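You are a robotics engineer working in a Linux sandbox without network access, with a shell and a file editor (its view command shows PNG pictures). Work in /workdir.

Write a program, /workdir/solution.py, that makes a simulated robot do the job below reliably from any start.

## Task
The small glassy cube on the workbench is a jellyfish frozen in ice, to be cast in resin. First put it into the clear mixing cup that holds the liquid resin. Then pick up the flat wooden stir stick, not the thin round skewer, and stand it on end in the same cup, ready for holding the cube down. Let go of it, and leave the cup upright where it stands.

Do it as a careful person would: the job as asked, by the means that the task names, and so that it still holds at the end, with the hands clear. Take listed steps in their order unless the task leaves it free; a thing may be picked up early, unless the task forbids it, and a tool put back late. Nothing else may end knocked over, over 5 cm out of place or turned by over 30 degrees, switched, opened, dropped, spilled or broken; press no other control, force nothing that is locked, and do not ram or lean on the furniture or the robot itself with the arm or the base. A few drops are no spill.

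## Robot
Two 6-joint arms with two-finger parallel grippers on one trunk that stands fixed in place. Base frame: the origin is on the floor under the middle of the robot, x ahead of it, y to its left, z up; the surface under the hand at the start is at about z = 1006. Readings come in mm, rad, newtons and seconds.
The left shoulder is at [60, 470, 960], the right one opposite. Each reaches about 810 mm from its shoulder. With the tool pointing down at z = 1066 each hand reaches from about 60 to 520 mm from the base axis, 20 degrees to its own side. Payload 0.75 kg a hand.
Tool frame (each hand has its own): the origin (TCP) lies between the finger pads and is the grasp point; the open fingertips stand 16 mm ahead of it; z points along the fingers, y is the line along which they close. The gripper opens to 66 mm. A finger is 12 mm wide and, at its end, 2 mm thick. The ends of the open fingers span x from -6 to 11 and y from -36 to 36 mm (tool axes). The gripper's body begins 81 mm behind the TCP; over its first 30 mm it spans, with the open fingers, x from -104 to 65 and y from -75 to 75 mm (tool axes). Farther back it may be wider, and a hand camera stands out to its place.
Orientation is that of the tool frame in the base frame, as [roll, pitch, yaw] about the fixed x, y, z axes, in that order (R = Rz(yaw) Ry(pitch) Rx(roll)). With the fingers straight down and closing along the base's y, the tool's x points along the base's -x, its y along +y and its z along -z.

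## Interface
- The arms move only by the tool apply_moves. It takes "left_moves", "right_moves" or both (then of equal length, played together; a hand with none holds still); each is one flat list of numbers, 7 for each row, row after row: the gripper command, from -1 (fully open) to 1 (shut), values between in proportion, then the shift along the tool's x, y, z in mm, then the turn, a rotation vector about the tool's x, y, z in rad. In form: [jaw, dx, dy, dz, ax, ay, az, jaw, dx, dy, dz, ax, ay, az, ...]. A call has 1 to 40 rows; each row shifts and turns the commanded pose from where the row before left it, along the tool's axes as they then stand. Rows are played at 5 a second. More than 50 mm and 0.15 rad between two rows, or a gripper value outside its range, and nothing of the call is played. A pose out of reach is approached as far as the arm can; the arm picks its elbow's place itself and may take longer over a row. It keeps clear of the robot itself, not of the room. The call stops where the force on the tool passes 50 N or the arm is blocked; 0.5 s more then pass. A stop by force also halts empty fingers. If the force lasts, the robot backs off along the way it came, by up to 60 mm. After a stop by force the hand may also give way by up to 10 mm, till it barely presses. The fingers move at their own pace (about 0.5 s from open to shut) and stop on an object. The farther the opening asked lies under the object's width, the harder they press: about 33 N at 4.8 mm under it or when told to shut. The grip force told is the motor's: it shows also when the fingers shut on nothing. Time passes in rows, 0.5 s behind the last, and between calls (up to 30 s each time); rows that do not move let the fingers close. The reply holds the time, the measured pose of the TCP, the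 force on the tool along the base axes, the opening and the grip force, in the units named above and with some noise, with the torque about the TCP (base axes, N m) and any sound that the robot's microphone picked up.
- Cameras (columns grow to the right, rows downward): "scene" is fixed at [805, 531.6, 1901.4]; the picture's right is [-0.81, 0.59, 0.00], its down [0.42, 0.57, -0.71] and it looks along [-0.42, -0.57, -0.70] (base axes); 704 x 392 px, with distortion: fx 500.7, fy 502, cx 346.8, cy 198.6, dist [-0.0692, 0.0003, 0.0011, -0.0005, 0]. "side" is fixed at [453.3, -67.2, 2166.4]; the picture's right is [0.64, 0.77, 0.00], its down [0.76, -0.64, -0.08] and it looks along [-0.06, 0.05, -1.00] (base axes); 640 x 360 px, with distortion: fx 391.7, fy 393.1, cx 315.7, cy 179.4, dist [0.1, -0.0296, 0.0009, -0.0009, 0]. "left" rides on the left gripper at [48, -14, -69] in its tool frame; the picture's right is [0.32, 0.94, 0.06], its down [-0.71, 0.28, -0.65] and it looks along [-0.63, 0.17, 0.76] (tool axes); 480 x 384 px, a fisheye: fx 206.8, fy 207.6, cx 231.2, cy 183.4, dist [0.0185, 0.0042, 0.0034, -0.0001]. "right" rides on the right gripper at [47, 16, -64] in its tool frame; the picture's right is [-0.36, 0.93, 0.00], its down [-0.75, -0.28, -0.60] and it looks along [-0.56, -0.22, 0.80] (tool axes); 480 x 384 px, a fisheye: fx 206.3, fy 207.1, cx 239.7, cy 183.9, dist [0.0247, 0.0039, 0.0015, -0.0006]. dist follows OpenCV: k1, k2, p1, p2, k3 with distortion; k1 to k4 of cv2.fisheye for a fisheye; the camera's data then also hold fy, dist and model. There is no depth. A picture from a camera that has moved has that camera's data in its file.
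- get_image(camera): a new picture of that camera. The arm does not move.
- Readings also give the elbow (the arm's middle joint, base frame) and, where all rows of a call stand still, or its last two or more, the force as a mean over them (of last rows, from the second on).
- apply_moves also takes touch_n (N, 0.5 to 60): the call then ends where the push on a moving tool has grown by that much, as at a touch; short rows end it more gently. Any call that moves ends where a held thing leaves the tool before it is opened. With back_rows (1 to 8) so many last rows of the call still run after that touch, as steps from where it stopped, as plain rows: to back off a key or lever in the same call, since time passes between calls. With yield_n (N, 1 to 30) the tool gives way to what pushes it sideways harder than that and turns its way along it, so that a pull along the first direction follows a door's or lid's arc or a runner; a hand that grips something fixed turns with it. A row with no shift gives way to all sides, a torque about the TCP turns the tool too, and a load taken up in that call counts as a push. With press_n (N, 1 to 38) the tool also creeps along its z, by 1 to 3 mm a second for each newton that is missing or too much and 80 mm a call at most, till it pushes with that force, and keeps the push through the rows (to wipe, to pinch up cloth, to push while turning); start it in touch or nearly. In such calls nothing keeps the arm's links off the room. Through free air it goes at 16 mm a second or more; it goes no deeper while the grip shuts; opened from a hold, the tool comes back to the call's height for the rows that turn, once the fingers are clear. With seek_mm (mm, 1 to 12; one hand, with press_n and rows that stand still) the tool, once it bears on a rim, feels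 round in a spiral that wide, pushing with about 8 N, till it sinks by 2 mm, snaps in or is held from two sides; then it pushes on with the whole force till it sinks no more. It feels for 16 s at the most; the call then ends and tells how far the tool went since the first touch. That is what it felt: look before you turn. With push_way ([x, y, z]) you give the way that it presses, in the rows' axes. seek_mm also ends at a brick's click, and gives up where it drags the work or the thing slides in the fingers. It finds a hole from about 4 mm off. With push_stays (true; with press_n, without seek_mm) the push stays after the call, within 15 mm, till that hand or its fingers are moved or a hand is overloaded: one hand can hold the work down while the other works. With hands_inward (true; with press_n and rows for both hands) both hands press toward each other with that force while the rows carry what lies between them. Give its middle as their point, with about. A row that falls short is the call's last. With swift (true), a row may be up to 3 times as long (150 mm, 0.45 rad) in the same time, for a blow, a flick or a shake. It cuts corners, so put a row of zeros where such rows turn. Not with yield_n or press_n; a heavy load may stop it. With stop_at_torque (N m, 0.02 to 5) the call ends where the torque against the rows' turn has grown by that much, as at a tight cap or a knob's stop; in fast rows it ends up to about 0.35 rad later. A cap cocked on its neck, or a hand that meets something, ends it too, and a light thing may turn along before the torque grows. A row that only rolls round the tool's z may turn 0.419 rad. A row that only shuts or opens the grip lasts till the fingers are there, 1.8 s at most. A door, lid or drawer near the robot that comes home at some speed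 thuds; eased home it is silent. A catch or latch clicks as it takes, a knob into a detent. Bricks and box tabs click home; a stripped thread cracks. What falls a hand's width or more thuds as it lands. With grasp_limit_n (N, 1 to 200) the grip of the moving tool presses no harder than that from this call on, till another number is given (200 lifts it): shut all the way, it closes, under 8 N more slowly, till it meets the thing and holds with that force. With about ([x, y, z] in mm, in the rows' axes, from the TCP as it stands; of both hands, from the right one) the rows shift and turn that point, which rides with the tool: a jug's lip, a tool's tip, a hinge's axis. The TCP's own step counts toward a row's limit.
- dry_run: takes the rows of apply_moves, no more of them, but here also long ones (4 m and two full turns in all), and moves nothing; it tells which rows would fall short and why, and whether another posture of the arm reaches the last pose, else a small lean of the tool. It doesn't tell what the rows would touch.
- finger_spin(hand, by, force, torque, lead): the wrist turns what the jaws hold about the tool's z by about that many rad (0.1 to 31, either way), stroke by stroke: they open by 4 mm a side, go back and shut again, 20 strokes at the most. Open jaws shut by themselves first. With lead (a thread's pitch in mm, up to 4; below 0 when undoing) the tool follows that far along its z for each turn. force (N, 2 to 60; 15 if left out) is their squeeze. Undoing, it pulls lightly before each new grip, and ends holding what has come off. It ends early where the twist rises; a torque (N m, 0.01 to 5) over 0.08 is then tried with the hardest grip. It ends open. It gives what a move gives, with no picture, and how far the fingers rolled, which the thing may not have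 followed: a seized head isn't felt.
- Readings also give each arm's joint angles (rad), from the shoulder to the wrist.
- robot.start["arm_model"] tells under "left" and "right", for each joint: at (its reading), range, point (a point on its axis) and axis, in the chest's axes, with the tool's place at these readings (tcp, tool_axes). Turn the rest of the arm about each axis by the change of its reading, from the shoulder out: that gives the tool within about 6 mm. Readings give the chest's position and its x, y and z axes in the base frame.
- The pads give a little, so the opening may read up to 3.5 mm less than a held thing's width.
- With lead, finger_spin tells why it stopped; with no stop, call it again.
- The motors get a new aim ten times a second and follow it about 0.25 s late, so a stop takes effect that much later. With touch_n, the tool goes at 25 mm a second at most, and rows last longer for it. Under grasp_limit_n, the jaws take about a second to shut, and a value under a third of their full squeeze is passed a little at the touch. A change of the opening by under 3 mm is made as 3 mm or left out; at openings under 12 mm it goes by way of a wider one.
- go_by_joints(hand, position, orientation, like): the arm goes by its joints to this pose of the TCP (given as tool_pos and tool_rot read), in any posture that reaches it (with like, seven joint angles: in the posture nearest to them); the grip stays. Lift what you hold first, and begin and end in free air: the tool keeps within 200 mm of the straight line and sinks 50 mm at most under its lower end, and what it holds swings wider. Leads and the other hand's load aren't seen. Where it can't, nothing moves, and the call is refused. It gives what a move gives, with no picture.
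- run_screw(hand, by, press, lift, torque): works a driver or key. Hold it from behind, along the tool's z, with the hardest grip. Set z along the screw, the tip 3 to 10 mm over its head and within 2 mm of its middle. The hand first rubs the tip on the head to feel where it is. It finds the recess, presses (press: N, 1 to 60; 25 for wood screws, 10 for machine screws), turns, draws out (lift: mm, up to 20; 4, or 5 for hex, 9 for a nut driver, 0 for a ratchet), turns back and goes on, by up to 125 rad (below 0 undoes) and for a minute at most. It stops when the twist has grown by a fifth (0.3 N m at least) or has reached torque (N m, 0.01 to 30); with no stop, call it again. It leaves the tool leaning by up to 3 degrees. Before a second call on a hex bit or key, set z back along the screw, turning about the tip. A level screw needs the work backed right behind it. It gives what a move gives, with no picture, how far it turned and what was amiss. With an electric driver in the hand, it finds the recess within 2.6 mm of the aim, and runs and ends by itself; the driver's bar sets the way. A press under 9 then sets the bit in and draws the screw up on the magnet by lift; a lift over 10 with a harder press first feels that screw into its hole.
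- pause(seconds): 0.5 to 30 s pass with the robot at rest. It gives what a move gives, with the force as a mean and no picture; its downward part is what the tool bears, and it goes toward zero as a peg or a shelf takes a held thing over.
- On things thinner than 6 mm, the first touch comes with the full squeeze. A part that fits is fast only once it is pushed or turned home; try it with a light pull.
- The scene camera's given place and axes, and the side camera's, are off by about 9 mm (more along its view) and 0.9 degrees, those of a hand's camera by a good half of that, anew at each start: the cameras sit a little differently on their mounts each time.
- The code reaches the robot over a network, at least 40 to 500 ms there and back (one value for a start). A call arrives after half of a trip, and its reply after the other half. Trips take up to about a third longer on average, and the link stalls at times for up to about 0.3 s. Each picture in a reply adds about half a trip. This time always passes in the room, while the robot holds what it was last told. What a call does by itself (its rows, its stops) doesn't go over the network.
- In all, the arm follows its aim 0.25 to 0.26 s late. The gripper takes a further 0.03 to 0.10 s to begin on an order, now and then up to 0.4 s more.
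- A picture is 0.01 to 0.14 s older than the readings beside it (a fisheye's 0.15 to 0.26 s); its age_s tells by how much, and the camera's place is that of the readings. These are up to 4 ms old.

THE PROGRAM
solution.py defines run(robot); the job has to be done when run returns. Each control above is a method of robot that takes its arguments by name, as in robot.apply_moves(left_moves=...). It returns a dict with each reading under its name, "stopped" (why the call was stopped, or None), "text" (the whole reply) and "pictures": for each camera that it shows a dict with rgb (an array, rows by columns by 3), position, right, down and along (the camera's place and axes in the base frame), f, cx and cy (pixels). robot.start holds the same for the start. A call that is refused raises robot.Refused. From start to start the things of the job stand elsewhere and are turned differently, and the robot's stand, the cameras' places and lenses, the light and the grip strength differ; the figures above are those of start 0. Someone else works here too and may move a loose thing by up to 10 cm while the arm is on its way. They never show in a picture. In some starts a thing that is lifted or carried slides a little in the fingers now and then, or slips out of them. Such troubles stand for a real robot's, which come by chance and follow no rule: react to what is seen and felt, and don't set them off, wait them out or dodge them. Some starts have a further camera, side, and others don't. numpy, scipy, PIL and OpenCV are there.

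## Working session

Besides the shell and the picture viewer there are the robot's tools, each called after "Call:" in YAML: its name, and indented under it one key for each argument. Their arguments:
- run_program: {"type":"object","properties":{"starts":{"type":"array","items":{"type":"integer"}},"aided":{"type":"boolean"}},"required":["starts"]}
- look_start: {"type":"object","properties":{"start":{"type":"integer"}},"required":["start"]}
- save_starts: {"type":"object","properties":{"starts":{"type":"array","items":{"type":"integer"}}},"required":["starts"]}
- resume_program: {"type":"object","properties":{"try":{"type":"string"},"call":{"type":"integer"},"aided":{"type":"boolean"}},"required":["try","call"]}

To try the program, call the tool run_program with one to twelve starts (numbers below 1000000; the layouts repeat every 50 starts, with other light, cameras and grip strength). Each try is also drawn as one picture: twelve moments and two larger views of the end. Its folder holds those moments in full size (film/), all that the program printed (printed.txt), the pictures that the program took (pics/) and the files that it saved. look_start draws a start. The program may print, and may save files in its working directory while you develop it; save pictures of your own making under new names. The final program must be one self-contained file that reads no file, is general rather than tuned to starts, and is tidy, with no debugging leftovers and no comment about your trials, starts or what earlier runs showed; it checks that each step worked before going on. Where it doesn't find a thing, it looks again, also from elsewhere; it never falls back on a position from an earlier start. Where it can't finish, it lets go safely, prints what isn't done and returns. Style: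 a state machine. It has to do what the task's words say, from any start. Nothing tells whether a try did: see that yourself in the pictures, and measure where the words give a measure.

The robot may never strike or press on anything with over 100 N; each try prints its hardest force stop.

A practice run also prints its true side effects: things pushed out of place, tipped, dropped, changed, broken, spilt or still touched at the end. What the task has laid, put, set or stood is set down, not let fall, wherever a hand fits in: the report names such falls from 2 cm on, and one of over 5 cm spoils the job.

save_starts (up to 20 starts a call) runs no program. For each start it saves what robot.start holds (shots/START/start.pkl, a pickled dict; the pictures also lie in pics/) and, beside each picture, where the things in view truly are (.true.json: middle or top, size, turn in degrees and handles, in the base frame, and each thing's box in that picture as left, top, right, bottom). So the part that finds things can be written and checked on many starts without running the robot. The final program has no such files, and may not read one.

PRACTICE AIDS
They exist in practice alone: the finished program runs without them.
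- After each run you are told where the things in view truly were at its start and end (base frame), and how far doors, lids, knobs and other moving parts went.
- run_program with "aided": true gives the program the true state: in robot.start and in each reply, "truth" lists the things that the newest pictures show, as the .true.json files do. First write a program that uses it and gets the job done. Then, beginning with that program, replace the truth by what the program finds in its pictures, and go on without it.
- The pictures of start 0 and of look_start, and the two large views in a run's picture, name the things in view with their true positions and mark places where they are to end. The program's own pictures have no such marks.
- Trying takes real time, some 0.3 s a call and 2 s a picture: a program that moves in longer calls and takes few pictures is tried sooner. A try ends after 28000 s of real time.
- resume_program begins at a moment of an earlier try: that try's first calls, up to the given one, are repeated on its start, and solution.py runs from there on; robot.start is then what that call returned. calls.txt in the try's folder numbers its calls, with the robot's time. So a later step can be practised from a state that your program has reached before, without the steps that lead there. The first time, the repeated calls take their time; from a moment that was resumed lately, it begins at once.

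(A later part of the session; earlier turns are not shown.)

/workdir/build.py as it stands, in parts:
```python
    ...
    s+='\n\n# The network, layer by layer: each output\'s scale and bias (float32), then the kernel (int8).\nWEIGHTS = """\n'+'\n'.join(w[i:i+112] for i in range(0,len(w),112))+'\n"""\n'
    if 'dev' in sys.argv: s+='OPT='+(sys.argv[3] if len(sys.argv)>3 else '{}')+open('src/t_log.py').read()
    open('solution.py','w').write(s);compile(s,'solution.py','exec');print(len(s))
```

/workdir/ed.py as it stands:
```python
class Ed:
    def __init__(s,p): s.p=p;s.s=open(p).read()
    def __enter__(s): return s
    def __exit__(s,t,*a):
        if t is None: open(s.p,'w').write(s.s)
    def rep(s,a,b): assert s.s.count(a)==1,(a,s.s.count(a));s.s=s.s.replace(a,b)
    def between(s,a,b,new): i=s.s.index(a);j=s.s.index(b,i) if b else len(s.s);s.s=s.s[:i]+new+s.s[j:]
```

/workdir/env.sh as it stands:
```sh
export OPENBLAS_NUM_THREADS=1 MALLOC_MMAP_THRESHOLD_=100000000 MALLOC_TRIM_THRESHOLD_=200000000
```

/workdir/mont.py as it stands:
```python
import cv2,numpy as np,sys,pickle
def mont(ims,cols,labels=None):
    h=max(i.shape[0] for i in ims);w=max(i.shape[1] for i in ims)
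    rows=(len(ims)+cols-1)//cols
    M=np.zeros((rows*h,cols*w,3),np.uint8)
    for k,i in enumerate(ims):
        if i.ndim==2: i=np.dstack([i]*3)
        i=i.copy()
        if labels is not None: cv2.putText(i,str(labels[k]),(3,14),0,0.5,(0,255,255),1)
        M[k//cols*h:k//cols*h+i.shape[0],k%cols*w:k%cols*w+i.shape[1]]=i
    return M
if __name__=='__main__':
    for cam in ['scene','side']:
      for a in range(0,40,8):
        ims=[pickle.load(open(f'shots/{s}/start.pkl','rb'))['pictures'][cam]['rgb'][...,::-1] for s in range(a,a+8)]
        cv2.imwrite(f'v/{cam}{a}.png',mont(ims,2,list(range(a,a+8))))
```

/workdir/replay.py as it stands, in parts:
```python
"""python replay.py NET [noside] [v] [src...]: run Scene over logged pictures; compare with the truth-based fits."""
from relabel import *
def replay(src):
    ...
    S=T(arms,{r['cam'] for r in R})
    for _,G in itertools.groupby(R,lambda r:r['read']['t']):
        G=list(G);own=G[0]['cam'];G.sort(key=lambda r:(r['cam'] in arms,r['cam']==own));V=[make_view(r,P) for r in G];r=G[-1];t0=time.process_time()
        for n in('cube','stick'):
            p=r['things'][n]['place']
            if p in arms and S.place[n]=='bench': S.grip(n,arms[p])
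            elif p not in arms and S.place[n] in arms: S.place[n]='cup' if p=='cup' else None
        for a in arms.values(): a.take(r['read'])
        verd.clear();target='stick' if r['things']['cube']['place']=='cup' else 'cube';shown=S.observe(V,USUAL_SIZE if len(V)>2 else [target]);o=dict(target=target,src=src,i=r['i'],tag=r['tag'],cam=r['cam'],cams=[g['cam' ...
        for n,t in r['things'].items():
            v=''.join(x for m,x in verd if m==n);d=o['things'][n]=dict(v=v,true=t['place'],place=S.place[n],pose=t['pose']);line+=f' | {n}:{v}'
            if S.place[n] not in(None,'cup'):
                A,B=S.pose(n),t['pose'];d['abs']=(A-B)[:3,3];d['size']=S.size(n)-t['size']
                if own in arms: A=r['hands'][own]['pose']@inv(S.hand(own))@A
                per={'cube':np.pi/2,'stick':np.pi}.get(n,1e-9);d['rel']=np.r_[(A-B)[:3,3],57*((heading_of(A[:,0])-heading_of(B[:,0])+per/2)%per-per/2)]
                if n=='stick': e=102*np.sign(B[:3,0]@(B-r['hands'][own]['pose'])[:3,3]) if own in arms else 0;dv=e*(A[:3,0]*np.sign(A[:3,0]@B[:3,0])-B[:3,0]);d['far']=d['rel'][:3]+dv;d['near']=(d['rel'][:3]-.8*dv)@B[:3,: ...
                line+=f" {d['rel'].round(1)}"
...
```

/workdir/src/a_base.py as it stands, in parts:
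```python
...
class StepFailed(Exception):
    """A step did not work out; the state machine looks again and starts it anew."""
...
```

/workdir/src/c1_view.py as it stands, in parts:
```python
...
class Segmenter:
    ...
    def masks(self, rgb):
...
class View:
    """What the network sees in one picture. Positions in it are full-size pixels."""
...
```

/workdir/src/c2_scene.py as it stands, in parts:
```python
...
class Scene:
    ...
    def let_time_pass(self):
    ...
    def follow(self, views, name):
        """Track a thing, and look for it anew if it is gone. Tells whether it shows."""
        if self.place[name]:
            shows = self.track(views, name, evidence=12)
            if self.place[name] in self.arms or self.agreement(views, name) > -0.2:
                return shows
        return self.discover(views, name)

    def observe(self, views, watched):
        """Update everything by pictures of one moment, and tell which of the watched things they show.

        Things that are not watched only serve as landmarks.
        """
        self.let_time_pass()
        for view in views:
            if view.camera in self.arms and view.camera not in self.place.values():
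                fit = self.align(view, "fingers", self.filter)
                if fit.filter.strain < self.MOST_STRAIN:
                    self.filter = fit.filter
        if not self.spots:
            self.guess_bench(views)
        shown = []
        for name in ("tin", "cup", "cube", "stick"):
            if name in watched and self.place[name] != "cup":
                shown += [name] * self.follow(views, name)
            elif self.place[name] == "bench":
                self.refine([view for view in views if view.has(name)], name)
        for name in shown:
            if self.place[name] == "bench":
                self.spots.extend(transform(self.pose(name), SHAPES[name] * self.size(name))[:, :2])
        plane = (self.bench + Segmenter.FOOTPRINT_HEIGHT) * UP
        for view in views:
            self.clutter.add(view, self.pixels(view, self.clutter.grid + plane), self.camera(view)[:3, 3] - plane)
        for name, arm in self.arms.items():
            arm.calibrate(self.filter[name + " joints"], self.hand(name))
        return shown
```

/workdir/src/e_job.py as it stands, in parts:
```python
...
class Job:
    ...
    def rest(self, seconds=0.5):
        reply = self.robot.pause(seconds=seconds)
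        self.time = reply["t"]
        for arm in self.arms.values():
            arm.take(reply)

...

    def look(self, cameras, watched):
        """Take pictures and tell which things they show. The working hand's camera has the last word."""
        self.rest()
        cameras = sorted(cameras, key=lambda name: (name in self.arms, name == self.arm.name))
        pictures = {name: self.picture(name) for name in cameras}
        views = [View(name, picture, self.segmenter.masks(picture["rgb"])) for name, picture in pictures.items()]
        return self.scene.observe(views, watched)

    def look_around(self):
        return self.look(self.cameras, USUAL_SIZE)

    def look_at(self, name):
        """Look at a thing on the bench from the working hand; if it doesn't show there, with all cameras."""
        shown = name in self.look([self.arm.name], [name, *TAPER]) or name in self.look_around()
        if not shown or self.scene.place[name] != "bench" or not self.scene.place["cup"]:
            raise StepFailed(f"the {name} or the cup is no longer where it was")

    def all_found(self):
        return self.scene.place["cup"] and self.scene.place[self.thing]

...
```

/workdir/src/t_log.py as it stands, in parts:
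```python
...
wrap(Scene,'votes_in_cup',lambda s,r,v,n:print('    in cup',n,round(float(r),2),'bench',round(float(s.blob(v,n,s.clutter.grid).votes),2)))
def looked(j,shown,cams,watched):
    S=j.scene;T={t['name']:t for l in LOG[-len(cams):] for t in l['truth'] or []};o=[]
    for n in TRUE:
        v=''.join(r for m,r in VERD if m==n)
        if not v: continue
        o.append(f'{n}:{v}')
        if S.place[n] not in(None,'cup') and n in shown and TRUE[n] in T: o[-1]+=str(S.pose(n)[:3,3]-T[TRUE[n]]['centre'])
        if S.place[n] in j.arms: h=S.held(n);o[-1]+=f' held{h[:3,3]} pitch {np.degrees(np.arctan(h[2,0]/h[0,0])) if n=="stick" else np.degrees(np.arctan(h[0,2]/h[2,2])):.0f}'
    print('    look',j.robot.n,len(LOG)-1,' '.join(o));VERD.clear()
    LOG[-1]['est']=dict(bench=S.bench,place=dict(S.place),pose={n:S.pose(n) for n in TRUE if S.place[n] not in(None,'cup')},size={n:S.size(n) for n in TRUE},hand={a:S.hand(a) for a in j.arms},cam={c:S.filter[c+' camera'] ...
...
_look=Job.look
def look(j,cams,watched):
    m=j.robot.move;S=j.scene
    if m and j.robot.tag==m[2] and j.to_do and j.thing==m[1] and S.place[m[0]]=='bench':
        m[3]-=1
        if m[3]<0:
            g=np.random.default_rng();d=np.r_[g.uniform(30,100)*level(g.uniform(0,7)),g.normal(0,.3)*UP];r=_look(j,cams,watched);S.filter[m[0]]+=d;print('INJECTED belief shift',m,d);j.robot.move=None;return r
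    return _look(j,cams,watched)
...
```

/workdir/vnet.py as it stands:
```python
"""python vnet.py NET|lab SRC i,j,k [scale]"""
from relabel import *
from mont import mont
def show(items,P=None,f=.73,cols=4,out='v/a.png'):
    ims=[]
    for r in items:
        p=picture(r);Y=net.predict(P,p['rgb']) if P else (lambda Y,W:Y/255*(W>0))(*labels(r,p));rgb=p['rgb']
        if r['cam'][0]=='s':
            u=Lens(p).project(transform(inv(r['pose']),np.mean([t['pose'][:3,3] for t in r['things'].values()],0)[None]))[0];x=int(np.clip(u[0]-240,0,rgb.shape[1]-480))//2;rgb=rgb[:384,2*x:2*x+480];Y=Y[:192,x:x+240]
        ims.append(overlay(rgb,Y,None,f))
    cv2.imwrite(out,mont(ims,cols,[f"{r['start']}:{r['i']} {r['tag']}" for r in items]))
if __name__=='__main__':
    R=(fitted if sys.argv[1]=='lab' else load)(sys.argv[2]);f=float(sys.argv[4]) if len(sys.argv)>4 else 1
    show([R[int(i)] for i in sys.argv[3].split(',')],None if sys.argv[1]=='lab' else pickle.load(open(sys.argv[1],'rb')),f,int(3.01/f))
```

Call:
run_program:
  starts: [351,352,358,380,381,382,362,364,366,368,386,387]
  aided: true

```text
start 351: the program ran to its end; ended at 305 s after 269 calls; force stops 0; side effects: stir stick was dropped, not set down; picture: runs/035_start351/film.png
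truly, at the start (base frame, mm): jellyfish ice cube middle [440.0, 158.0, 931.0], turned -31.0 degrees; mixing cup middle [604.0, -2.0, 973.0], turned 135.0 degrees; stir stick middle [600.0, -241.0, 915.0], turned -108.0 degrees; kitchen scale tare button middle [542.0, 373.0, 932.0], slid to -0.0 (shut 0.0, open 2.0); sanding block middle [610.0, -381.0, 927.0], turned -94.0 degrees; sanding block middle [621.0, -532.0, 927.0], turned -121.0 degrees; stick tin middle [547.0, -227.0, 965.0], turned -79.0 degrees; kitchen scale middle [633.0, 403.0, 922.0], turned -104.0 degrees; vent valve middle [543.0, -795.0, 1070.0], turned to 0.0 degrees (shut 0.0, open 90.0); ice cube mould middle [646.0, 574.0, 940.0], turned -70.0 degrees; vacuum chamber lid middle [649.0, -700.0, 1080.0], turned to -0.0 degrees (shut 0.0, open 105.0)
truly, at the end (base frame, mm): jellyfish ice cube middle [607.0, -5.0, 989.0], turned -34.0 degrees; mixing cup middle [604.0, -2.0, 973.0], turned 135.0 degrees; stir stick middle [674.0, -121.0, 915.0], turned -21.0 degrees; stick tin middle [546.0, -228.0, 965.0], turned -78.0 degrees; kitchen scale tare button middle [542.0, 373.0, 932.0], slid to -0.0 (shut 0.0, open 2.0)
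truly, parts that move: kitchen scale tare button slides from 0 (shut) to 2 (open) mm: -0 at the start, -0 to -0 on the way, -0 at the end; vent valve turns from 0 (shut) to 90 (open) degrees: 0 at the start, 0 to 0 on the way, 0 at the end; vacuum chamber lid turns from 0 (shut) to 105 (open) degrees: -0 at the start, -0 to -0 on the way, -0 at the end; curing box start button slides from 0 (shut) to 2 (open) mm: -0 at the start, -0 to -0 on the way, -0 at the end; curing box drawer slides from 0 (shut) to 117 (open) mm: 0 at the start, 0 to 0 on the way, 0 at the end
INJECTED drop ['stick', 'carry', -1, 0.45885523874621126] 133
CARRY failed: the stick is not in the fingers
SWEEP failed: no hand reaches the stick
SWEEP failed: no hand reaches the stick
SWEEP failed: no hand reaches the stick
SWEEP failed: no hand reaches the stick
SWEEP failed: no hand reaches the stick
SWEEP failed: no hand reaches the stick
SWEEP failed: no hand reaches the stick
Done: put the cube into the cup
Not done: stand the stir stick in the cup

start 352: the program ran to its end; ended at 333 s after 291 calls; force stops 0; side effects: none; picture: runs/035_start352/film.png
truly, at the start (base frame, mm): jellyfish ice cube middle [455.0, 163.0, 839.0], turned 94.0 degrees; mixing cup middle [569.0, 64.0, 880.0], turned 73.0 degrees; stir stick middle [542.0, -205.0, 822.0], turned -101.0 degrees; stick tin middle [493.0, -190.0, 872.0], turned -65.0 degrees; blue dye bottle cap middle [619.0, 142.0, 904.0], turned -129.0 degrees; blue dye bottle middle [619.0, 142.0, 864.0], turned -129.0 degrees
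truly, at the end (base frame, mm): jellyfish ice cube middle [581.0, 65.0, 898.0], turned 19.0 degrees; mixing cup middle [569.0, 64.0, 880.0], turned 73.0 degrees; stir stick middle [544.0, 54.0, 912.0], turned -121.0 degrees; stick tin middle [487.0, -189.0, 872.0], turned -66.0 degrees; sanding block middle [563.0, -344.0, 833.0], turned -117.0 degrees; sanding block middle [562.0, -468.0, 833.0], turned -136.0 degrees
truly, parts that move: kitchen scale tare button slides from 0 (shut) to 2 (open) mm: -0 at the start, -0 to -0 on the way, -0 at the end; curing box drawer slides from 0 (shut) to 118 (open) mm: 0 at the start, 0 to 0 on the way, 0 at the end
INJECTED drop ['stick', 'lift', -1, 0.8175495274315625] 135
LIFT failed: the stick is not in the fingers
Done: put the cube into the cup
Done: stand the stir stick in the cup

start 358: the program ran to its end; ended at 258 s after 200 calls; force stops 0; side effects: none; picture: runs/035_start358/film.png
truly, at the start (base frame, mm): jellyfish ice cube middle [370.0, 171.0, 881.0], turned 117.0 degrees; mixing cup middle [582.0, 24.0, 926.0], turned -124.0 degrees; stir stick middle [481.0, -211.0, 863.0], turned -97.0 degrees; sanding block middle [496.0, -423.0, 873.0], turned -97.0 degrees; kitchen scale tare button middle [529.0, 470.0, 881.0], slid to -0.0 (shut 0.0, open 2.0); sanding block middle [570.0, -478.0, 873.0], turned -89.0 degrees; stick tin middle [425.0, -191.0, 918.0], turned -55.0 degrees; kitchen scale middle [616.0, 529.0, 870.0], turned -88.0 degrees; spare mixing cup middle [651.0, 347.0, 922.0], turned -16.0 degrees
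truly, at the end (base frame, mm): jellyfish ice cube middle [595.0, 28.0, 937.0], turned 106.0 degrees; mixing cup middle [582.0, 25.0, 926.0], turned -124.0 degrees; stir stick middle [551.0, 22.0, 962.0], turned -132.0 degrees; stick tin middle [423.0, -191.0, 918.0], turned -55.0 degrees; sanding block middle [496.0, -423.0, 873.0], turned -97.0 degrees; kitchen scale tare button middle [529.0, 470.0, 881.0], slid to -0.0 (shut 0.0, open 2.0); sanding block middle [570.0, -478.0, 873.0], turned -89.0 degrees
truly, parts that move: kitchen scale tare button slides from 0 (shut) to 2 (open) mm: -0 at the start, -0 to -0 on the way, -0 at the end
INJECTED drop ['cube', 'lift', -1, 0.08516777135058351] 58
Done: put the cube into the cup
Done: stand the stir stick in the cup

start 380: the program ran to its end; ended at 376 s after 314 calls; force stops 0; side effects: none; picture: runs/035_start380/film.png
truly, at the start (base frame, mm): jellyfish ice cube middle [558.0, -275.0, 1042.0], turned 96.0 degrees; mixing cup middle [687.0, -372.0, 1088.0], turned -86.0 degrees; stir stick middle [600.0, -572.0, 1024.0], turned -93.0 degrees; stick tin middle [544.0, -578.0, 1080.0], turned -55.0 degrees; measuring beaker middle [642.0, 402.0, 1060.0], turned -87.0 degrees; blue dye bottle cap middle [671.0, -277.0, 1135.0], turned -50.0 degrees; blue dye bottle middle [671.0, -277.0, 1081.0], turned -50.0 degrees
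truly, at the end (base frame, mm): mixing cup middle [682.0, -382.0, 1088.0], turned -87.0 degrees; stir stick middle [654.0, -395.0, 1124.0], turned 20.0 degrees; stick tin middle [536.0, -580.0, 1080.0], turned -55.0 degrees; blue dye bottle cap middle [671.0, -277.0, 1135.0], turned -50.0 degrees; measuring beaker middle [642.0, 402.0, 1060.0], turned -87.0 degrees
truly, parts that move: kitchen scale tare button slides from 0 (shut) to 2 (open) mm: -0 at the start, -0 to -0 on the way, -0 at the end
INJECTED drop ['stick', 'lift', -1, 0.9424714450279682] 149
LIFT failed: the stick is not in the fingers
GRIP failed: the right hand does not feel the bench where it should be
Done: put the cube into the cup
Done: stand the stir stick in the cup

start 381: the program ran to its end; ended at 288 s after 246 calls; force stops 0; side effects: none; picture: runs/035_start381/film.png
truly, at the start (base frame, mm): jellyfish ice cube middle [548.0, 264.0, 927.0], turned 104.0 degrees; mixing cup middle [629.0, 106.0, 973.0], turned 35.0 degrees; stir stick middle [612.0, -126.0, 909.0], turned -92.0 degrees; vent valve middle [536.0, -725.0, 1062.0], turned to 0.0 degrees (shut 0.0, open 90.0); vacuum chamber lid middle [661.0, -626.0, 1072.0], turned to -0.0 degrees (shut 0.0, open 105.0); sanding block middle [596.0, -318.0, 920.0], turned -132.0 degrees; pump valve middle [539.0, -809.0, 1062.0], turned to 0.0 degrees (shut 0.0, open 90.0); sanding block middle [660.0, -416.0, 920.0], turned -106.0 degrees; kitchen scale tare button middle [680.0, 498.0, 927.0], slid to -0.0 (shut 0.0, open 2.0)
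truly, at the end (base frame, mm): jellyfish ice cube middle [639.0, 115.0, 982.0], turned 29.0 degrees; mixing cup middle [627.0, 107.0, 973.0], turned 34.0 degrees; stir stick middle [603.0, 86.0, 1010.0], turned 178.0 degrees; sanding block middle [596.0, -318.0, 920.0], turned -132.0 degrees
truly, parts that move: vent valve turns from 0 (shut) to 90 (open) degrees: 0 at the start, 0 to 0 on the way, 0 at the end; vacuum chamber lid turns from 0 (shut) to 105 (open) degrees: -0 at the start, -0 to -0 on the way, -0 at the end; pump valve turns from 0 (shut) to 90 (open) degrees: 0 at the start, 0 to 0 on the way, 0 at the end; kitchen scale tare button slides from 0 (shut) to 2 (open) mm: -0 at the start, -0 to -0 on the way, -0 at the end; curing box drawer slides from 0 (shut) to 131 (open) mm: 0 at the start, 0 to 0 on the way, 0 at the end; curing box start button slides from 0 (shut) to 2 (open) mm: -0 at the start, -0 to -0 on the way, -0 at the end
INJECTED drop ['cube', 'carry', -1, 0.294683027913229] 63
CARRY failed: the cube is not in the fingers
Done: put the cube into the cup
Done: stand the stir stick in the cup

start 382: the program ran to its end; ended at 230 s after 225 calls; force stops 0; side effects: none; picture: runs/035_start382/film.png
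truly, at the start (base frame, mm): jellyfish ice cube middle [457.0, 578.0, 1031.0], turned 179.0 degrees; mixing cup middle [689.0, 417.0, 1077.0], turned -142.0 degrees; stir stick middle [653.0, 194.0, 1013.0], turned -89.0 degrees; vent valve middle [681.0, -418.0, 1184.0], turned to 0.0 degrees (shut 0.0, open 90.0); pump valve middle [698.0, -501.0, 1184.0], turned to 0.0 degrees (shut 0.0, open 90.0)
truly, at the end (base frame, mm): jellyfish ice cube middle [702.0, 417.0, 1086.0], turned 2.0 degrees; mixing cup middle [689.0, 416.0, 1077.0], turned -142.0 degrees; stir stick middle [657.0, 421.0, 1114.0], turned 35.0 degrees; stick tin middle [588.0, 201.0, 1068.0], turned -140.0 degrees; vent valve middle [681.0, -418.0, 1184.0], turned to 0.0 degrees (shut 0.0, open 90.0)
truly, parts that move: vent valve turns from 0 (shut) to 90 (open) degrees: 0 at the start, 0 to 0 on the way, 0 at the end; pump valve turns from 0 (shut) to 90 (open) degrees: 0 at the start, 0 to 0 on the way, 0 at the end; kitchen scale tare button slides from 0 (shut) to 2 (open) mm: -0 at the start, -0 to -0 on the way, -0 at the end
Done: put the cube into the cup
Done: stand the stir stick in the cup

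start 362: the program ran to its end; ended at 272 s after 190 calls; force stops 0; side effects: none; picture: runs/035_start362/film.png
truly, at the start (base frame, mm): jellyfish ice cube middle [504.0, 199.0, 833.0], turned -123.0 degrees; mixing cup middle [564.0, -66.0, 874.0], turned -16.0 degrees; stir stick middle [583.0, -241.0, 817.0], turned -96.0 degrees; stick tin middle [526.0, -251.0, 867.0], turned -69.0 degrees
truly, at the end (base frame, mm): jellyfish ice cube middle [573.0, -65.0, 893.0], turned 105.0 degrees; mixing cup middle [564.0, -66.0, 874.0], turned -16.0 degrees; stir stick middle [539.0, -71.0, 905.0], turned -162.0 degrees; stick tin middle [526.0, -251.0, 867.0], turned -69.0 degrees; kitchen scale tare button middle [581.0, 279.0, 833.0], slid to -0.0 (shut 0.0, open 2.0); measuring beaker middle [519.0, 569.0, 845.0], turned -7.0 degrees
truly, parts that move: kitchen scale tare button slides from 0 (shut) to 2 (open) mm: -0 at the start, -0 to -0 on the way, -0 at the end; resin pump slides from 0 (shut) to 25 (open) mm: -0 at the start, -0 to -0 on the way, -0 at the end; hardener pump slides from 0 (shut) to 28 (open) mm: -0 at the start, -0 to -0 on the way, -0 at the end; curing box drawer slides from 0 (shut) to 117 (open) mm: 0 at the start, 0 to 0 on the way, 0 at the end
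INJECTED drop ['stick', 'lift', -1, 0.5150207012974063] 129
Done: put the cube into the cup
Done: stand the stir stick in the cup

start 364: the program ran to its end; ended at 226 s after 196 calls; force stops 0; side effects: none; picture: runs/035_start364/film.png
truly, at the start (base frame, mm): jellyfish ice cube middle [358.0, 274.0, 931.0], turned 176.0 degrees; mixing cup middle [641.0, 74.0, 976.0], turned -113.0 degrees; stir stick middle [547.0, -93.0, 913.0], turned -99.0 degrees; sanding block middle [651.0, -427.0, 924.0], turned -133.0 degrees; sanding block middle [575.0, -227.0, 924.0], turned -33.0 degrees; kitchen scale tare button middle [678.0, 428.0, 931.0], slid to -0.0 (shut 0.0, open 2.0)
truly, at the end (base frame, mm): jellyfish ice cube middle [653.0, 80.0, 987.0], turned 120.0 degrees; mixing cup middle [641.0, 74.0, 976.0], turned -113.0 degrees; stir stick middle [615.0, 59.0, 1012.0], turned -150.0 degrees; stick tin middle [482.0, -94.0, 968.0], turned -129.0 degrees; sanding block middle [575.0, -227.0, 924.0], turned -33.0 degrees
truly, parts that move: kitchen scale tare button slides from 0 (shut) to 2 (open) mm: -0 at the start, -0 to -0 on the way, -0 at the end
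Done: put the cube into the cup
Done: stand the stir stick in the cup

start 366: the program ran to its end; ended at 275 s after 237 calls; force stops 0; side effects: none; picture: runs/035_start366/film.png
truly, at the start (base frame, mm): jellyfish ice cube middle [434.0, 33.0, 984.0], turned 130.0 degrees; mixing cup middle [586.0, 53.0, 1030.0], turned 57.0 degrees; stir stick middle [548.0, -199.0, 966.0], turned -101.0 degrees; sanding block middle [552.0, -423.0, 978.0], turned -34.0 degrees; sanding block middle [553.0, -536.0, 978.0], turned -71.0 degrees; stick tin middle [487.0, -203.0, 1022.0], turned -109.0 degrees; hard felt polishing block middle [680.0, -438.0, 981.0], turned -100.0 degrees; kitchen scale tare button middle [679.0, 384.0, 984.0], slid to -0.0 (shut 0.0, open 2.0)
truly, at the end (base frame, mm): mixing cup middle [586.0, 53.0, 1030.0], turned 57.0 degrees; stir stick middle [562.0, 32.0, 1067.0], turned -133.0 degrees; stick tin middle [487.0, -203.0, 1022.0], turned -109.0 degrees; sanding block middle [552.0, -423.0, 978.0], turned -34.0 degrees
truly, parts that move: kitchen scale tare button slides from 0 (shut) to 2 (open) mm: -0 at the start, -0 to -0 on the way, -0 at the end
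INJECTED drop ['cube', 'carry', -1, 0.8873595616637617] 64
CARRY failed: the cube is not in the fingers
Done: put the cube into the cup
Done: stand the stir stick in the cup

start 368: the program ran to its end; ended at 405 s after 360 calls; force stops 0; side effects: none; picture: runs/035_start368/film.png
truly, at the start (base frame, mm): jellyfish ice cube middle [351.0, 265.0, 824.0], turned -26.0 degrees; mixing cup middle [587.0, 108.0, 865.0], turned 25.0 degrees; stir stick middle [521.0, -86.0, 807.0], turned -87.0 degrees; stick tin middle [465.0, -90.0, 857.0], turned -68.0 degrees; blue dye bottle cap middle [566.0, 226.0, 893.0], turned -42.0 degrees; blue dye bottle middle [566.0, 226.0, 851.0], turned -42.0 degrees; spare mixing cup middle [619.0, 323.0, 862.0], turned -110.0 degrees; kitchen scale tare button middle [562.0, 443.0, 824.0], slid to -0.0 (shut 0.0, open 2.0)
truly, at the end (base frame, mm): jellyfish ice cube middle [594.0, 101.0, 884.0], turned -45.0 degrees; mixing cup middle [587.0, 108.0, 865.0], turned 25.0 degrees; stir stick middle [570.0, 127.0, 897.0], turned -84.0 degrees; blue dye bottle cap middle [566.0, 226.0, 893.0], turned -42.0 degrees; blue dye bottle middle [566.0, 226.0, 851.0], turned -42.0 degrees; sanding block middle [570.0, -338.0, 817.0], turned -53.0 degrees; stick tin middle [465.0, -90.0, 857.0], turned -68.0 degrees; kitchen scale tare button middle [562.0, 443.0, 824.0], slid to -0.0 (shut 0.0, open 2.0); spare mixing cup middle [619.0, 323.0, 862.0], turned -110.0 degrees
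truly, parts that move: kitchen scale tare button slides from 0 (shut) to 2 (open) mm: -0 at the start, -0 to -0 on the way, -0 at the end; dial turns from 0 (shut) to 355 (open) degrees: 0 at the start, 0 to 0 on the way, 0 at the end; resin pump slides from 0 (shut) to 26 (open) mm: -0 at the start, -0 to -0 on the way, -0 at the end; curing box drawer slides from 0 (shut) to 117 (open) mm: 0 at the start, 0 to 0 on the way, 0 at the end
INJECTED drop ['stick', 'carry', -1, 0.8801200841587323] 140
CARRY failed: the stick is not in the fingers
Done: put the cube into the cup
Done: stand the stir stick in the cup

start 386: the program ran to its end; ended at 277 s after 200 calls; force stops 0; side effects: none; picture: runs/035_start386/film.png
truly, at the start (base frame, mm): jellyfish ice cube middle [425.0, 127.0, 916.0], turned 79.0 degrees; mixing cup middle [631.0, 48.0, 961.0], turned 179.0 degrees; stir stick middle [502.0, -166.0, 898.0], turned -98.0 degrees; sanding block middle [509.0, -477.0, 910.0], turned -148.0 degrees; kitchen scale tare button middle [548.0, 370.0, 916.0], slid to -0.0 (shut 0.0, open 2.0); kitchen scale middle [589.0, 466.0, 906.0], turned -56.0 degrees; sanding block middle [552.0, -315.0, 910.0], turned -129.0 degrees; stick tin middle [434.0, -166.0, 953.0], turned -136.0 degrees; hard felt polishing block middle [600.0, -377.0, 912.0], turned -135.0 degrees; blue dye bottle cap middle [568.0, 179.0, 997.0], turned -74.0 degrees; ice cube mould middle [583.0, 681.0, 920.0], turned -120.0 degrees; vacuum chamber lid middle [650.0, -725.0, 1060.0], turned to -0.0 degrees (shut 0.0, open 105.0); vent valve middle [537.0, -833.0, 1050.0], turned to 0.0 degrees (shut 0.0, open 90.0)
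truly, at the end (base frame, mm): jellyfish ice cube middle [640.0, 54.0, 973.0], turned 41.0 degrees; mixing cup middle [631.0, 48.0, 961.0], turned 179.0 degrees; stir stick middle [609.0, 27.0, 997.0], turned -144.0 degrees; stick tin middle [434.0, -166.0, 953.0], turned -136.0 degrees; blue dye bottle cap middle [568.0, 179.0, 997.0], turned -74.0 degrees; kitchen scale tare button middle [548.0, 370.0, 916.0], slid to -0.0 (shut 0.0, open 2.0); sanding block middle [509.0, -477.0, 910.0], turned -148.0 degrees; sanding block middle [552.0, -315.0, 910.0], turned -129.0 degrees; blue dye bottle middle [568.0, 179.0, 949.0], turned -74.0 degrees; hard felt polishing block middle [600.0, -377.0, 912.0], turned -135.0 degrees
truly, parts that move: kitchen scale tare button slides from 0 (shut) to 2 (open) mm: -0 at the start, -0 to -0 on the way, -0 at the end; vacuum chamber lid turns from 0 (shut) to 105 (open) degrees: -0 at the start, -0 to -0 on the way, -0 at the end; vent valve turns from 0 (shut) to 90 (open) degrees: 0 at the start, 0 to 0 on the way, 0 at the end; resin pump slides from 0 (shut) to 30 (open) mm: -0 at the start, -0 to -0 on the way, -0 at the end; dial turns from 0 (shut) to 355 (open) degrees: 0 at the start, 0 to 0 on the way, 0 at the end; curing box drawer slides from 0 (shut) to 128 (open) mm: 0 at the start, 0 to 0 on the way, 0 at the end
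Done: put the cube into the cup
Done: stand the stir stick in the cup

start 387: the program ran to its end; ended at 245 s after 190 calls; force stops 0; side effects: none; picture: runs/035_start387/film.png
truly, at the start (base frame, mm): jellyfish ice cube middle [322.0, 90.0, 918.0], turned -123.0 degrees; mixing cup middle [565.0, -8.0, 964.0], turned 145.0 degrees; stir stick middle [503.0, -229.0, 901.0], turned -91.0 degrees; sanding block middle [511.0, -396.0, 912.0], turned -113.0 degrees; kitchen scale tare button middle [556.0, 477.0, 919.0], slid to -0.0 (shut 0.0, open 2.0); sanding block middle [556.0, -501.0, 912.0], turned -89.0 degrees; stick tin middle [442.0, -217.0, 956.0], turned -76.0 degrees; hard felt polishing block middle [635.0, -425.0, 914.0], turned -63.0 degrees; kitchen scale middle [634.0, 549.0, 908.0], turned -80.0 degrees; spare mixing cup middle [664.0, 338.0, 962.0], turned -82.0 degrees; ice cube mould middle [581.0, 712.0, 924.0], turned -97.0 degrees
truly, at the end (base frame, mm): jellyfish ice cube middle [579.0, -3.0, 975.0], turned -159.0 degrees; mixing cup middle [565.0, -8.0, 964.0], turned 145.0 degrees; stir stick middle [535.0, -17.0, 1001.0], turned -155.0 degrees; stick tin middle [442.0, -217.0, 956.0], turned -76.0 degrees; sanding block middle [511.0, -396.0, 912.0], turned -113.0 degrees; kitchen scale tare button middle [556.0, 477.0, 919.0], slid to -0.0 (shut 0.0, open 2.0); sanding block middle [556.0, -501.0, 912.0], turned -89.0 degrees
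truly, parts that move: kitchen scale tare button slides from 0 (shut) to 2 (open) mm: -0 at the start, -0 to -0 on the way, -0 at the end
INJECTED drop ['stick', 'lift', -1, 0.1327428498622757] 124
Done: put the cube into the cup
Done: stand the stir stick in the cup
```

```bash
cd /workdir && . ./env.sh; cat when.py; python when.py runs/035_start380; sed -n '/INJECTED/,$p' runs/035_start380/out.txt | grep -v "grasp (" | cut -c1-170 | tail -24; sed -n '/INJECTED/,$p' runs/035_start351/out.txt | head -16 | cut -c1-170
```

```text
"""when.py RUNS... : at which looks things other than cube/stick moved"""
import pickle,sys,numpy as np
for d in sys.argv[1:]:
    L=pickle.load(open(d+'/log.pkl','rb'));last={}
    for i,l in enumerate(L):
        for t in l['truth'] or []:
            n=t['name']
            if n in('jellyfish ice cube','stir stick','sanding block') or 'size' not in t: continue
            v=np.r_[t['centre'],t['yaw']]
            if n in last and 0<abs(v-last[n][0]).max()<90: print(d[5:],n,last[n][1:],'->',(i,l['tag']),v-last[n][0])
            last[n]=(v,i,l['tag'])
035_start380 stick tin (55, 'grip') -> (56, 'withdraw') [-8. -2.  0.  0.]
035_start380 mixing cup (61, 'approach') -> (62, 'approach') [ -1. -10.  -2.   2.]
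035_start380 mixing cup (62, 'approach') -> (63, 'withdraw') [-4.  0.  2. -3.]
    look 227 77 cup:M+6[ 289.7 -141.5    0.1] stick:+9[-0.2 -1.7  0.5] tin:-4
GRIP 227 t 276.2 cpu 27.9
    touched [-1.5 -0.1  1.4] 3.1
    look 242 78 cup:-4 stick:+9[ 0.2 -1.9  0.3] tin:+4[ 1.2 -1.8 -0.9]
    shut 21.8 2.1
LIFT 247 t 299.7 cpu 29.5
    look 256 82 cup:M+7919[-0.2 -2.6  0. ] stick:+5729[ 0.5 -3.5 -0.6] held[-61.2  -0.3  58. ] pitch -31 tin:+8679[ 1.  -2.9 -0.9]
    delivery (13, [72, 67, 65, 65, 65, 65], 'off', 383)
CARRY 256 t 306.7 cpu 30.4
    look 262 86 cup:+7919[ 0.2 -2.4  0.5] stick:M+1509[ 0.8 -3.   2. ] held[-60.8   0.   57.1] pitch -31 tin:+8979[ 1.5 -2.9 -0.3]
    delivery (9, [72, 67, 65, 65, 65, 65], 'off', 261)
    look 268 90 cup:+7828[ 0.5 -2.4  0.6] stick:+5719[ 0.  -2.3  3.1] held[-60.3   0.   57.5] pitch -31 tin:+896.[ 1.5 -3.1 -0.3]
    delivery (7, [71, 66, 64, 64, 64, 64], 'off', 2)
INSERT 268 t 319.8 cpu 32.2
RETREAT 288 t 348.1 cpu 32.2
WATCH 291 t 356.8 cpu 32.2
 1.8/0.40 1.7/0.35 2.0/0.47 1.5/0.35 1.9/0.45 1.5/0.33 1.9/0.42 1.6/0.35 1.7/0.41 1.5/0.35VERIFY 309 t 373.1 cpu 32.4
    in cup cube 2.36 bench 0.84
    in cup stick 2.78 bench 1.05
    look 314 94 cube:D+ cup:+7918[ 0.5 -2.6  0.6] stick:D+ tin:+7979[ 1.4 -3.4 -0.1]
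CHOOSE 314 t 374.6 cpu 33.0
WITHDRAW 314 t 374.6 cpu 33.0
Done: put the cube into the cup
Done: stand the stir stick in the cup
INJECTED drop ['stick', 'carry', -1, 0.45885523874621126] 133
CARRY failed: the stick is not in the fingers
RECOVER 134 t 156.5 cpu 20.0
SURVEY 136 t 159.4 cpu 20.0
WITHDRAW 136 t 159.4 cpu 20.0
    in cup stick 1.02 bench 2.99
    look 142 55 cup:+9988[ 0.2 -2.1 -3.6] stick:D+6804[-1.1 -1.8 -1.4] tin:+8879[ 1.7 -1.5 -3.4]
CHOOSE 142 t 166.4 cpu 20.8
    grasp None
    look 148 59 cup:+9989[ 0.2 -2.2 -4. ] stick:M+6808[-0.7 -2.1 -1.5] tin:+8.7.[ 1.3 -1.4 -3.7]
    look 150 60 cup:+9[ 0.2 -2.3 -4. ] stick:+8[-0.5 -2.1 -1.3] tin:-.
    grasp None
SWEEP 150 t 174.8 cpu 21.9
    look 154 61 cup:+9[ 0.2 -2.1 -3.7] stick:+8[-0.1 -1.7 -1.4] tin:+.[ 2.  -0.7 -3.3]
    look 158 62 cup:+.[ 0.2 -2.7 -3.7] stick:+9[-0.3 -1.2 -1.7] tin:-.
    touched [ 1.7 -1.5  2.1] 4.5
```

```bash
cd /workdir && . ./env.sh && sed -n '/INJECTED/,/GRIP 227/p' runs/035_start380/out.txt | cut -c1-150 | sed 's/array//g'; python vnet.py nets/r2.pkl runs/035_start380 61,62,63,75,76,77 1
```

```text
INJECTED drop ['stick', 'lift', -1, 0.9424714450279682] 149
  > 150 ['heard: thud']
LIFT failed: the stick is not in the fingers
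RECOVER 150 t 173.6 cpu 18.5
SURVEY 152 t 175.8 cpu 18.5
WITHDRAW 152 t 175.8 cpu 18.5
    in cup stick 0.85 bench 3.9
    look 159 59 cup:+7909[ 0.8 -2.  -0.1] stick:D+5856[ 1.2 -1.3  1.3] tin:+8969[ 3.6 -2.2 -0.6]
CHOOSE 159 t 181.9 cpu 19.4
    grasp ('right', 127, 'tilt', 39, ([ 581. , -411.8, 1040.8]), 'changed', None, 'tip', ([ -46.9, -248.3, -310.9]), 'skew', 49.1)
APPROACH 159 t 181.9 cpu 19.6
    look 163 60 cup:+9[ 0.3 -1.6  0.2] stick:+9[ 1.  -0.7  1.5] tin:+9[ 3.3 -1.6 -0.4]
    grasp ('right', 127, 'tilt', 39, ([ 581.1, -411.3, 1041. ]), 'changed', 0.8, 'tip', ([-104.8,   10.8, -129.5]), 'skew', 11.1)
    look 166 61 cup:M+8[ 32.  -34.4   0.1] stick:+9[ 1.2 -0.8  1.2] tin:+7[ 3.2 -1.5 -0.7]
    grasp ('right', 32, 'tilt', 30, ([ 585.4, -422.5, 1040.9]), 'changed', 28.3, 'tip', ([-28. ,   1.8, -71.8]), 'skew', 0.5)
    look 174 62 cup:M+7[ 26.5 -28.4   2. ] stick:+9[ 1.3 -1.   1. ] tin:-1
    grasp ('right', 44, 'tilt', 34, ([ 583.5, -416.6, 1040.8]), 'changed', 14.2, 'tip', ([-23. ,   1.8, -27.5]), 'skew', 0.7)
GRIP 174 t 202.4 cpu 21.4
GRIP failed: the right hand does not feel the bench where it should be
RECOVER 179 t 207.7 cpu 21.4
SURVEY 180 t 208.8 cpu 21.4
WITHDRAW 180 t 208.8 cpu 21.4
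    sidestep [-8.8 13.1  0. ] [0. 0. 0.] gap 5.0 16.7
    look 191 66 cup:MMM+7829[ 0.5 -1.7  0. ] stick:+5756[ 0.7 -1.5  1.1] tin:+8969[ 2.2 -2.7 -0.6]
CHOOSE 191 t 221.9 cpu 22.3
    grasp None
    look 197 70 cup:+7929[ 0.4 -2.   0.3] stick:+5758[ 0.1 -1.9  1.2] tin:+7869[ 1.2 -2.1 -0.4]
    look 199 71 cup:+9[ 0.6 -1.8  0.3] stick:+8[-0.1 -1.8  1.2] tin:+9[ 1.2 -2.1 -0.4]
    grasp None
SWEEP 199 t 230.9 cpu 23.7
    look 203 72 cup:+9[ 0.3 -2.1  0.4] stick:+9[ 0.9 -2.   1.2] tin:+9[ 1.4 -2.2 -0.3]
    look 206 73 cup:+8[ 0.2 -2.4  0.1] stick:+9[ 0.3 -2.1  0.9] tin:+.[ 1.7 -2.3 -0.7]
    touched [2.1 0.7 0.5] 4.8
    look 216 74 cup:+9[ 0.5 -2.1  0.2] stick:M+9[ 1.2 -2.6  1. ] tin:+9[ 1.5 -2.3 -0.4]
CHOOSE 216 t 257.6 cpu 24.8
    grasp ('right', 17, 'tilt', 30, ([ 557.3, -437. , 1041.1]), 'changed', None, 'tip', ([ -74.4,   27.8, -149.9]), 'skew', -29.7)
APPROACH 216 t 257.6 cpu 25.1
    look 220 75 cup:+9[-0.  -1.8  0.2] stick:+8[ 0.3 -2.2  0.9] tin:+9[ 1.1 -1.9 -0.6]
    grasp ('right', 20, 'tilt', 30, ([ 556.5, -436.6, 1041. ]), 'changed', 1.0, 'tip', ([ -88.4,    7.8, -146.9]), 'skew', 7.5)
    look 223 76 cup:+9[ 0.4 -2.3  0.1] stick:+9[ 0.1 -1.9  0.6] tin:+7[ 1.2 -1.7 -0.8]
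    grasp ('right', 21, 'tilt', 30, ([ 556.1, -436.3, 1040.8]), 'changed', 0.7, 'tip', ([-39.7,   2.1, -68.6]), 'skew', 0.5)
    look 227 77 cup:M+6[ 289.7 -141.5    0.1] stick:+9[-0.2 -1.7  0.5] tin:-4
    grasp ('right', 8, 'tilt', 30, ([ 555.8, -436.3, 1040.9]), 'changed', 0.3, 'tip', ([-13.1,   1. , -23.8]), 'skew', -0.0)
GRIP 227 t 276.2 cpu 27.9
```

View /workdir/v/a.png

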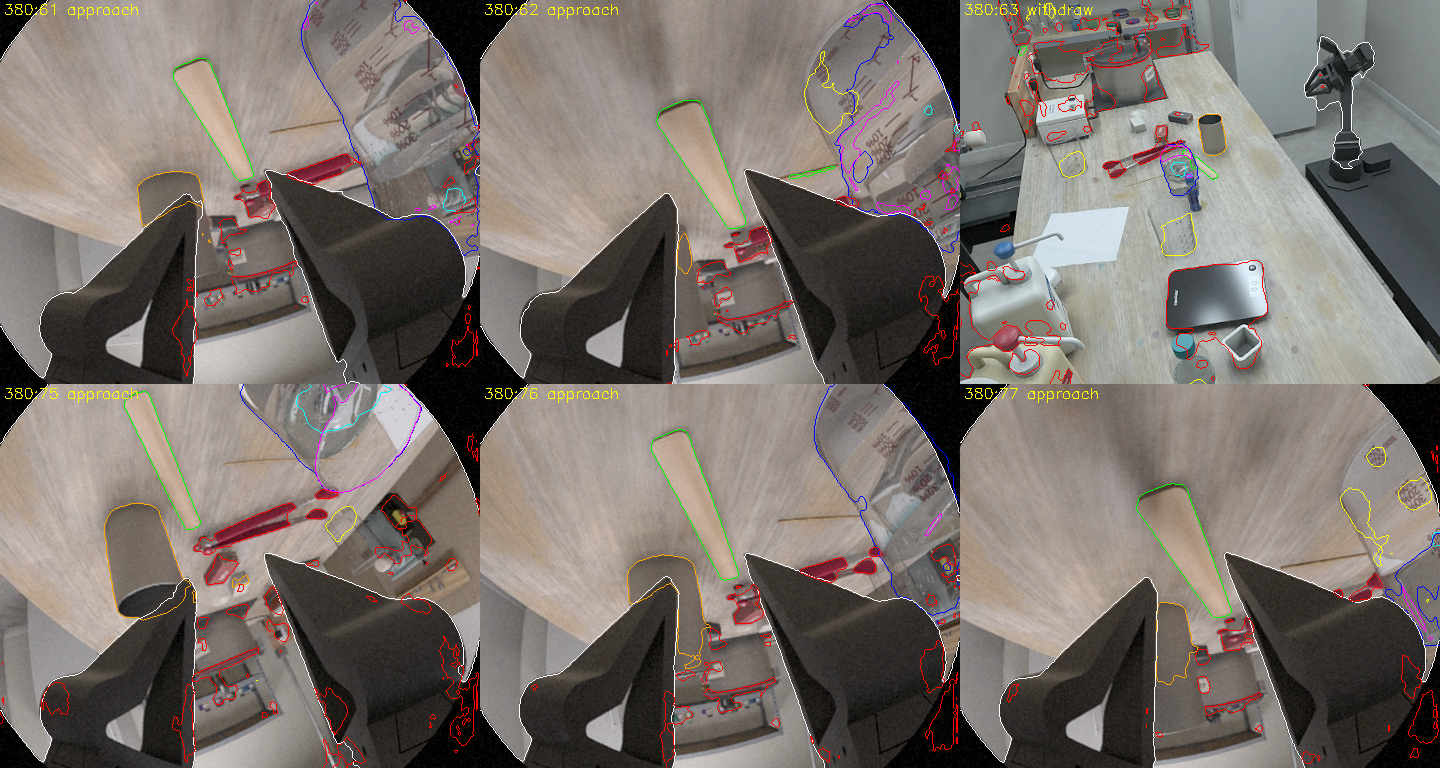

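```bash
cd /workdir && . ./env.sh && python - <<'E'
from ed import Ed
with Ed('src/c2_scene.py') as e:
    e.between('''    def observe(self''','''        self.let_time_pass()
''','''    def observe(self, views):
        """Update everything by pictures of one moment, and tell which things they show."""
''')
    e.between('''        shown = []
''','''        for name in shown:''','''        shown = [name for name in ("tin", "cup", "cube", "stick")
                 if self.place[name] != "cup" and self.follow(views, name)]
''')
with Ed('src/e_job.py') as e:
    e.between('''    def look(self''','''    def all_found''','''    def look(self):
        """Take pictures and tell which things they show. The working hand's camera has the last word."""
        self.rest()
        cameras = sorted(self.cameras, key=lambda name: (name in self.arms, name == self.arm.name))
        pictures = {name: self.picture(name) for name in cameras}
        return self.scene.observe([View(name, picture, self.segmenter.masks(picture["rgb"]))
                                   for name, picture in pictures.items()])

    def look_at(self, name):
        if name not in self.look() or self.scene.place[name] != "bench" or not self.scene.place["cup"]:
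            raise StepFailed(f"the {name} or the cup is no longer where it was")

''')
    e.s=e.s.replace('look_around()','look()')
with Ed('src/t_log.py') as e:
    e.rep('def looked(j,shown,cams,watched):\n','def looked(j,shown):\n    cams=j.cameras\n')
    e.s=e.s.replace('look(j,cams,watched)','look(j)')
with Ed('replay.py') as e:
    e.rep("shown=S.observe(V,USUAL_SIZE if len(V)>2 else [target])","shown=S.observe(V)")
E
cat plantest.py
```

```text
import pickle,time,sys
exec(''.join(open(f'src/{n}.py').read() for n in ['a_base','b_arm','d_plan','t_truth']))
from lay import truth
class R: pass
np.set_printoptions(precision=2,suppress=True,linewidth=200)
for s in [int(x) for x in sys.argv[1:]] or range(40):
    r=R();r.start=pickle.load(open(f'shots/{s}/start.pkl','rb'))
    arms={n:Arm(r,n) for n in('left','right')};sc=TruthScene(truth(s).values());P=Planner(sc,arms);o=f'{s:2d} ';t0=time.time()
    for n in('cube','stick'):
        try: a,g=P.choose_grasp(n)
        except StepFailed as e:
            a,f,l=P.stick_sweep();o+=f' SWEEP {a.name} {f[:3,3].round()} {l[:3,3].round()} tilt {np.degrees(np.arccos(-f[2,2])):3.0f}';continue
        held=np.linalg.inv(g.pose)@sc.pose(n);d=P.delivery(a,n,held)
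        o+=f'| {n} {a.name[0]} cost {g.cost:3.0f} tilt {np.degrees(np.arccos(-g.pose[2,2])):3.0f} q6 {a.joints_for(g.pose,0)[5]:5.2f} '
        if d is None:
            h=P.relay_pose(a,n,held);o+=f'RELAY {None if h is None else h[:2,3].round()}'
        elif n=='cube': o+=f'drop {(d.poses[1]@held)[2,3]-sc.bench-.63*sc.size("cup")[2]:3.0f} tilts {[round(np.degrees(np.arccos(-p[2,2]))) for p in d.poses]}'
        else: o+=f'leans {[round(np.degrees(np.arccos(abs((p@held)[2,0])))) for p in d.poses]} {a.joints_for(d.poses[-1],0)[3:]}'
        sc.place[n]='cup'
    print(o,'%.1fs'%(time.time()-t0))
```

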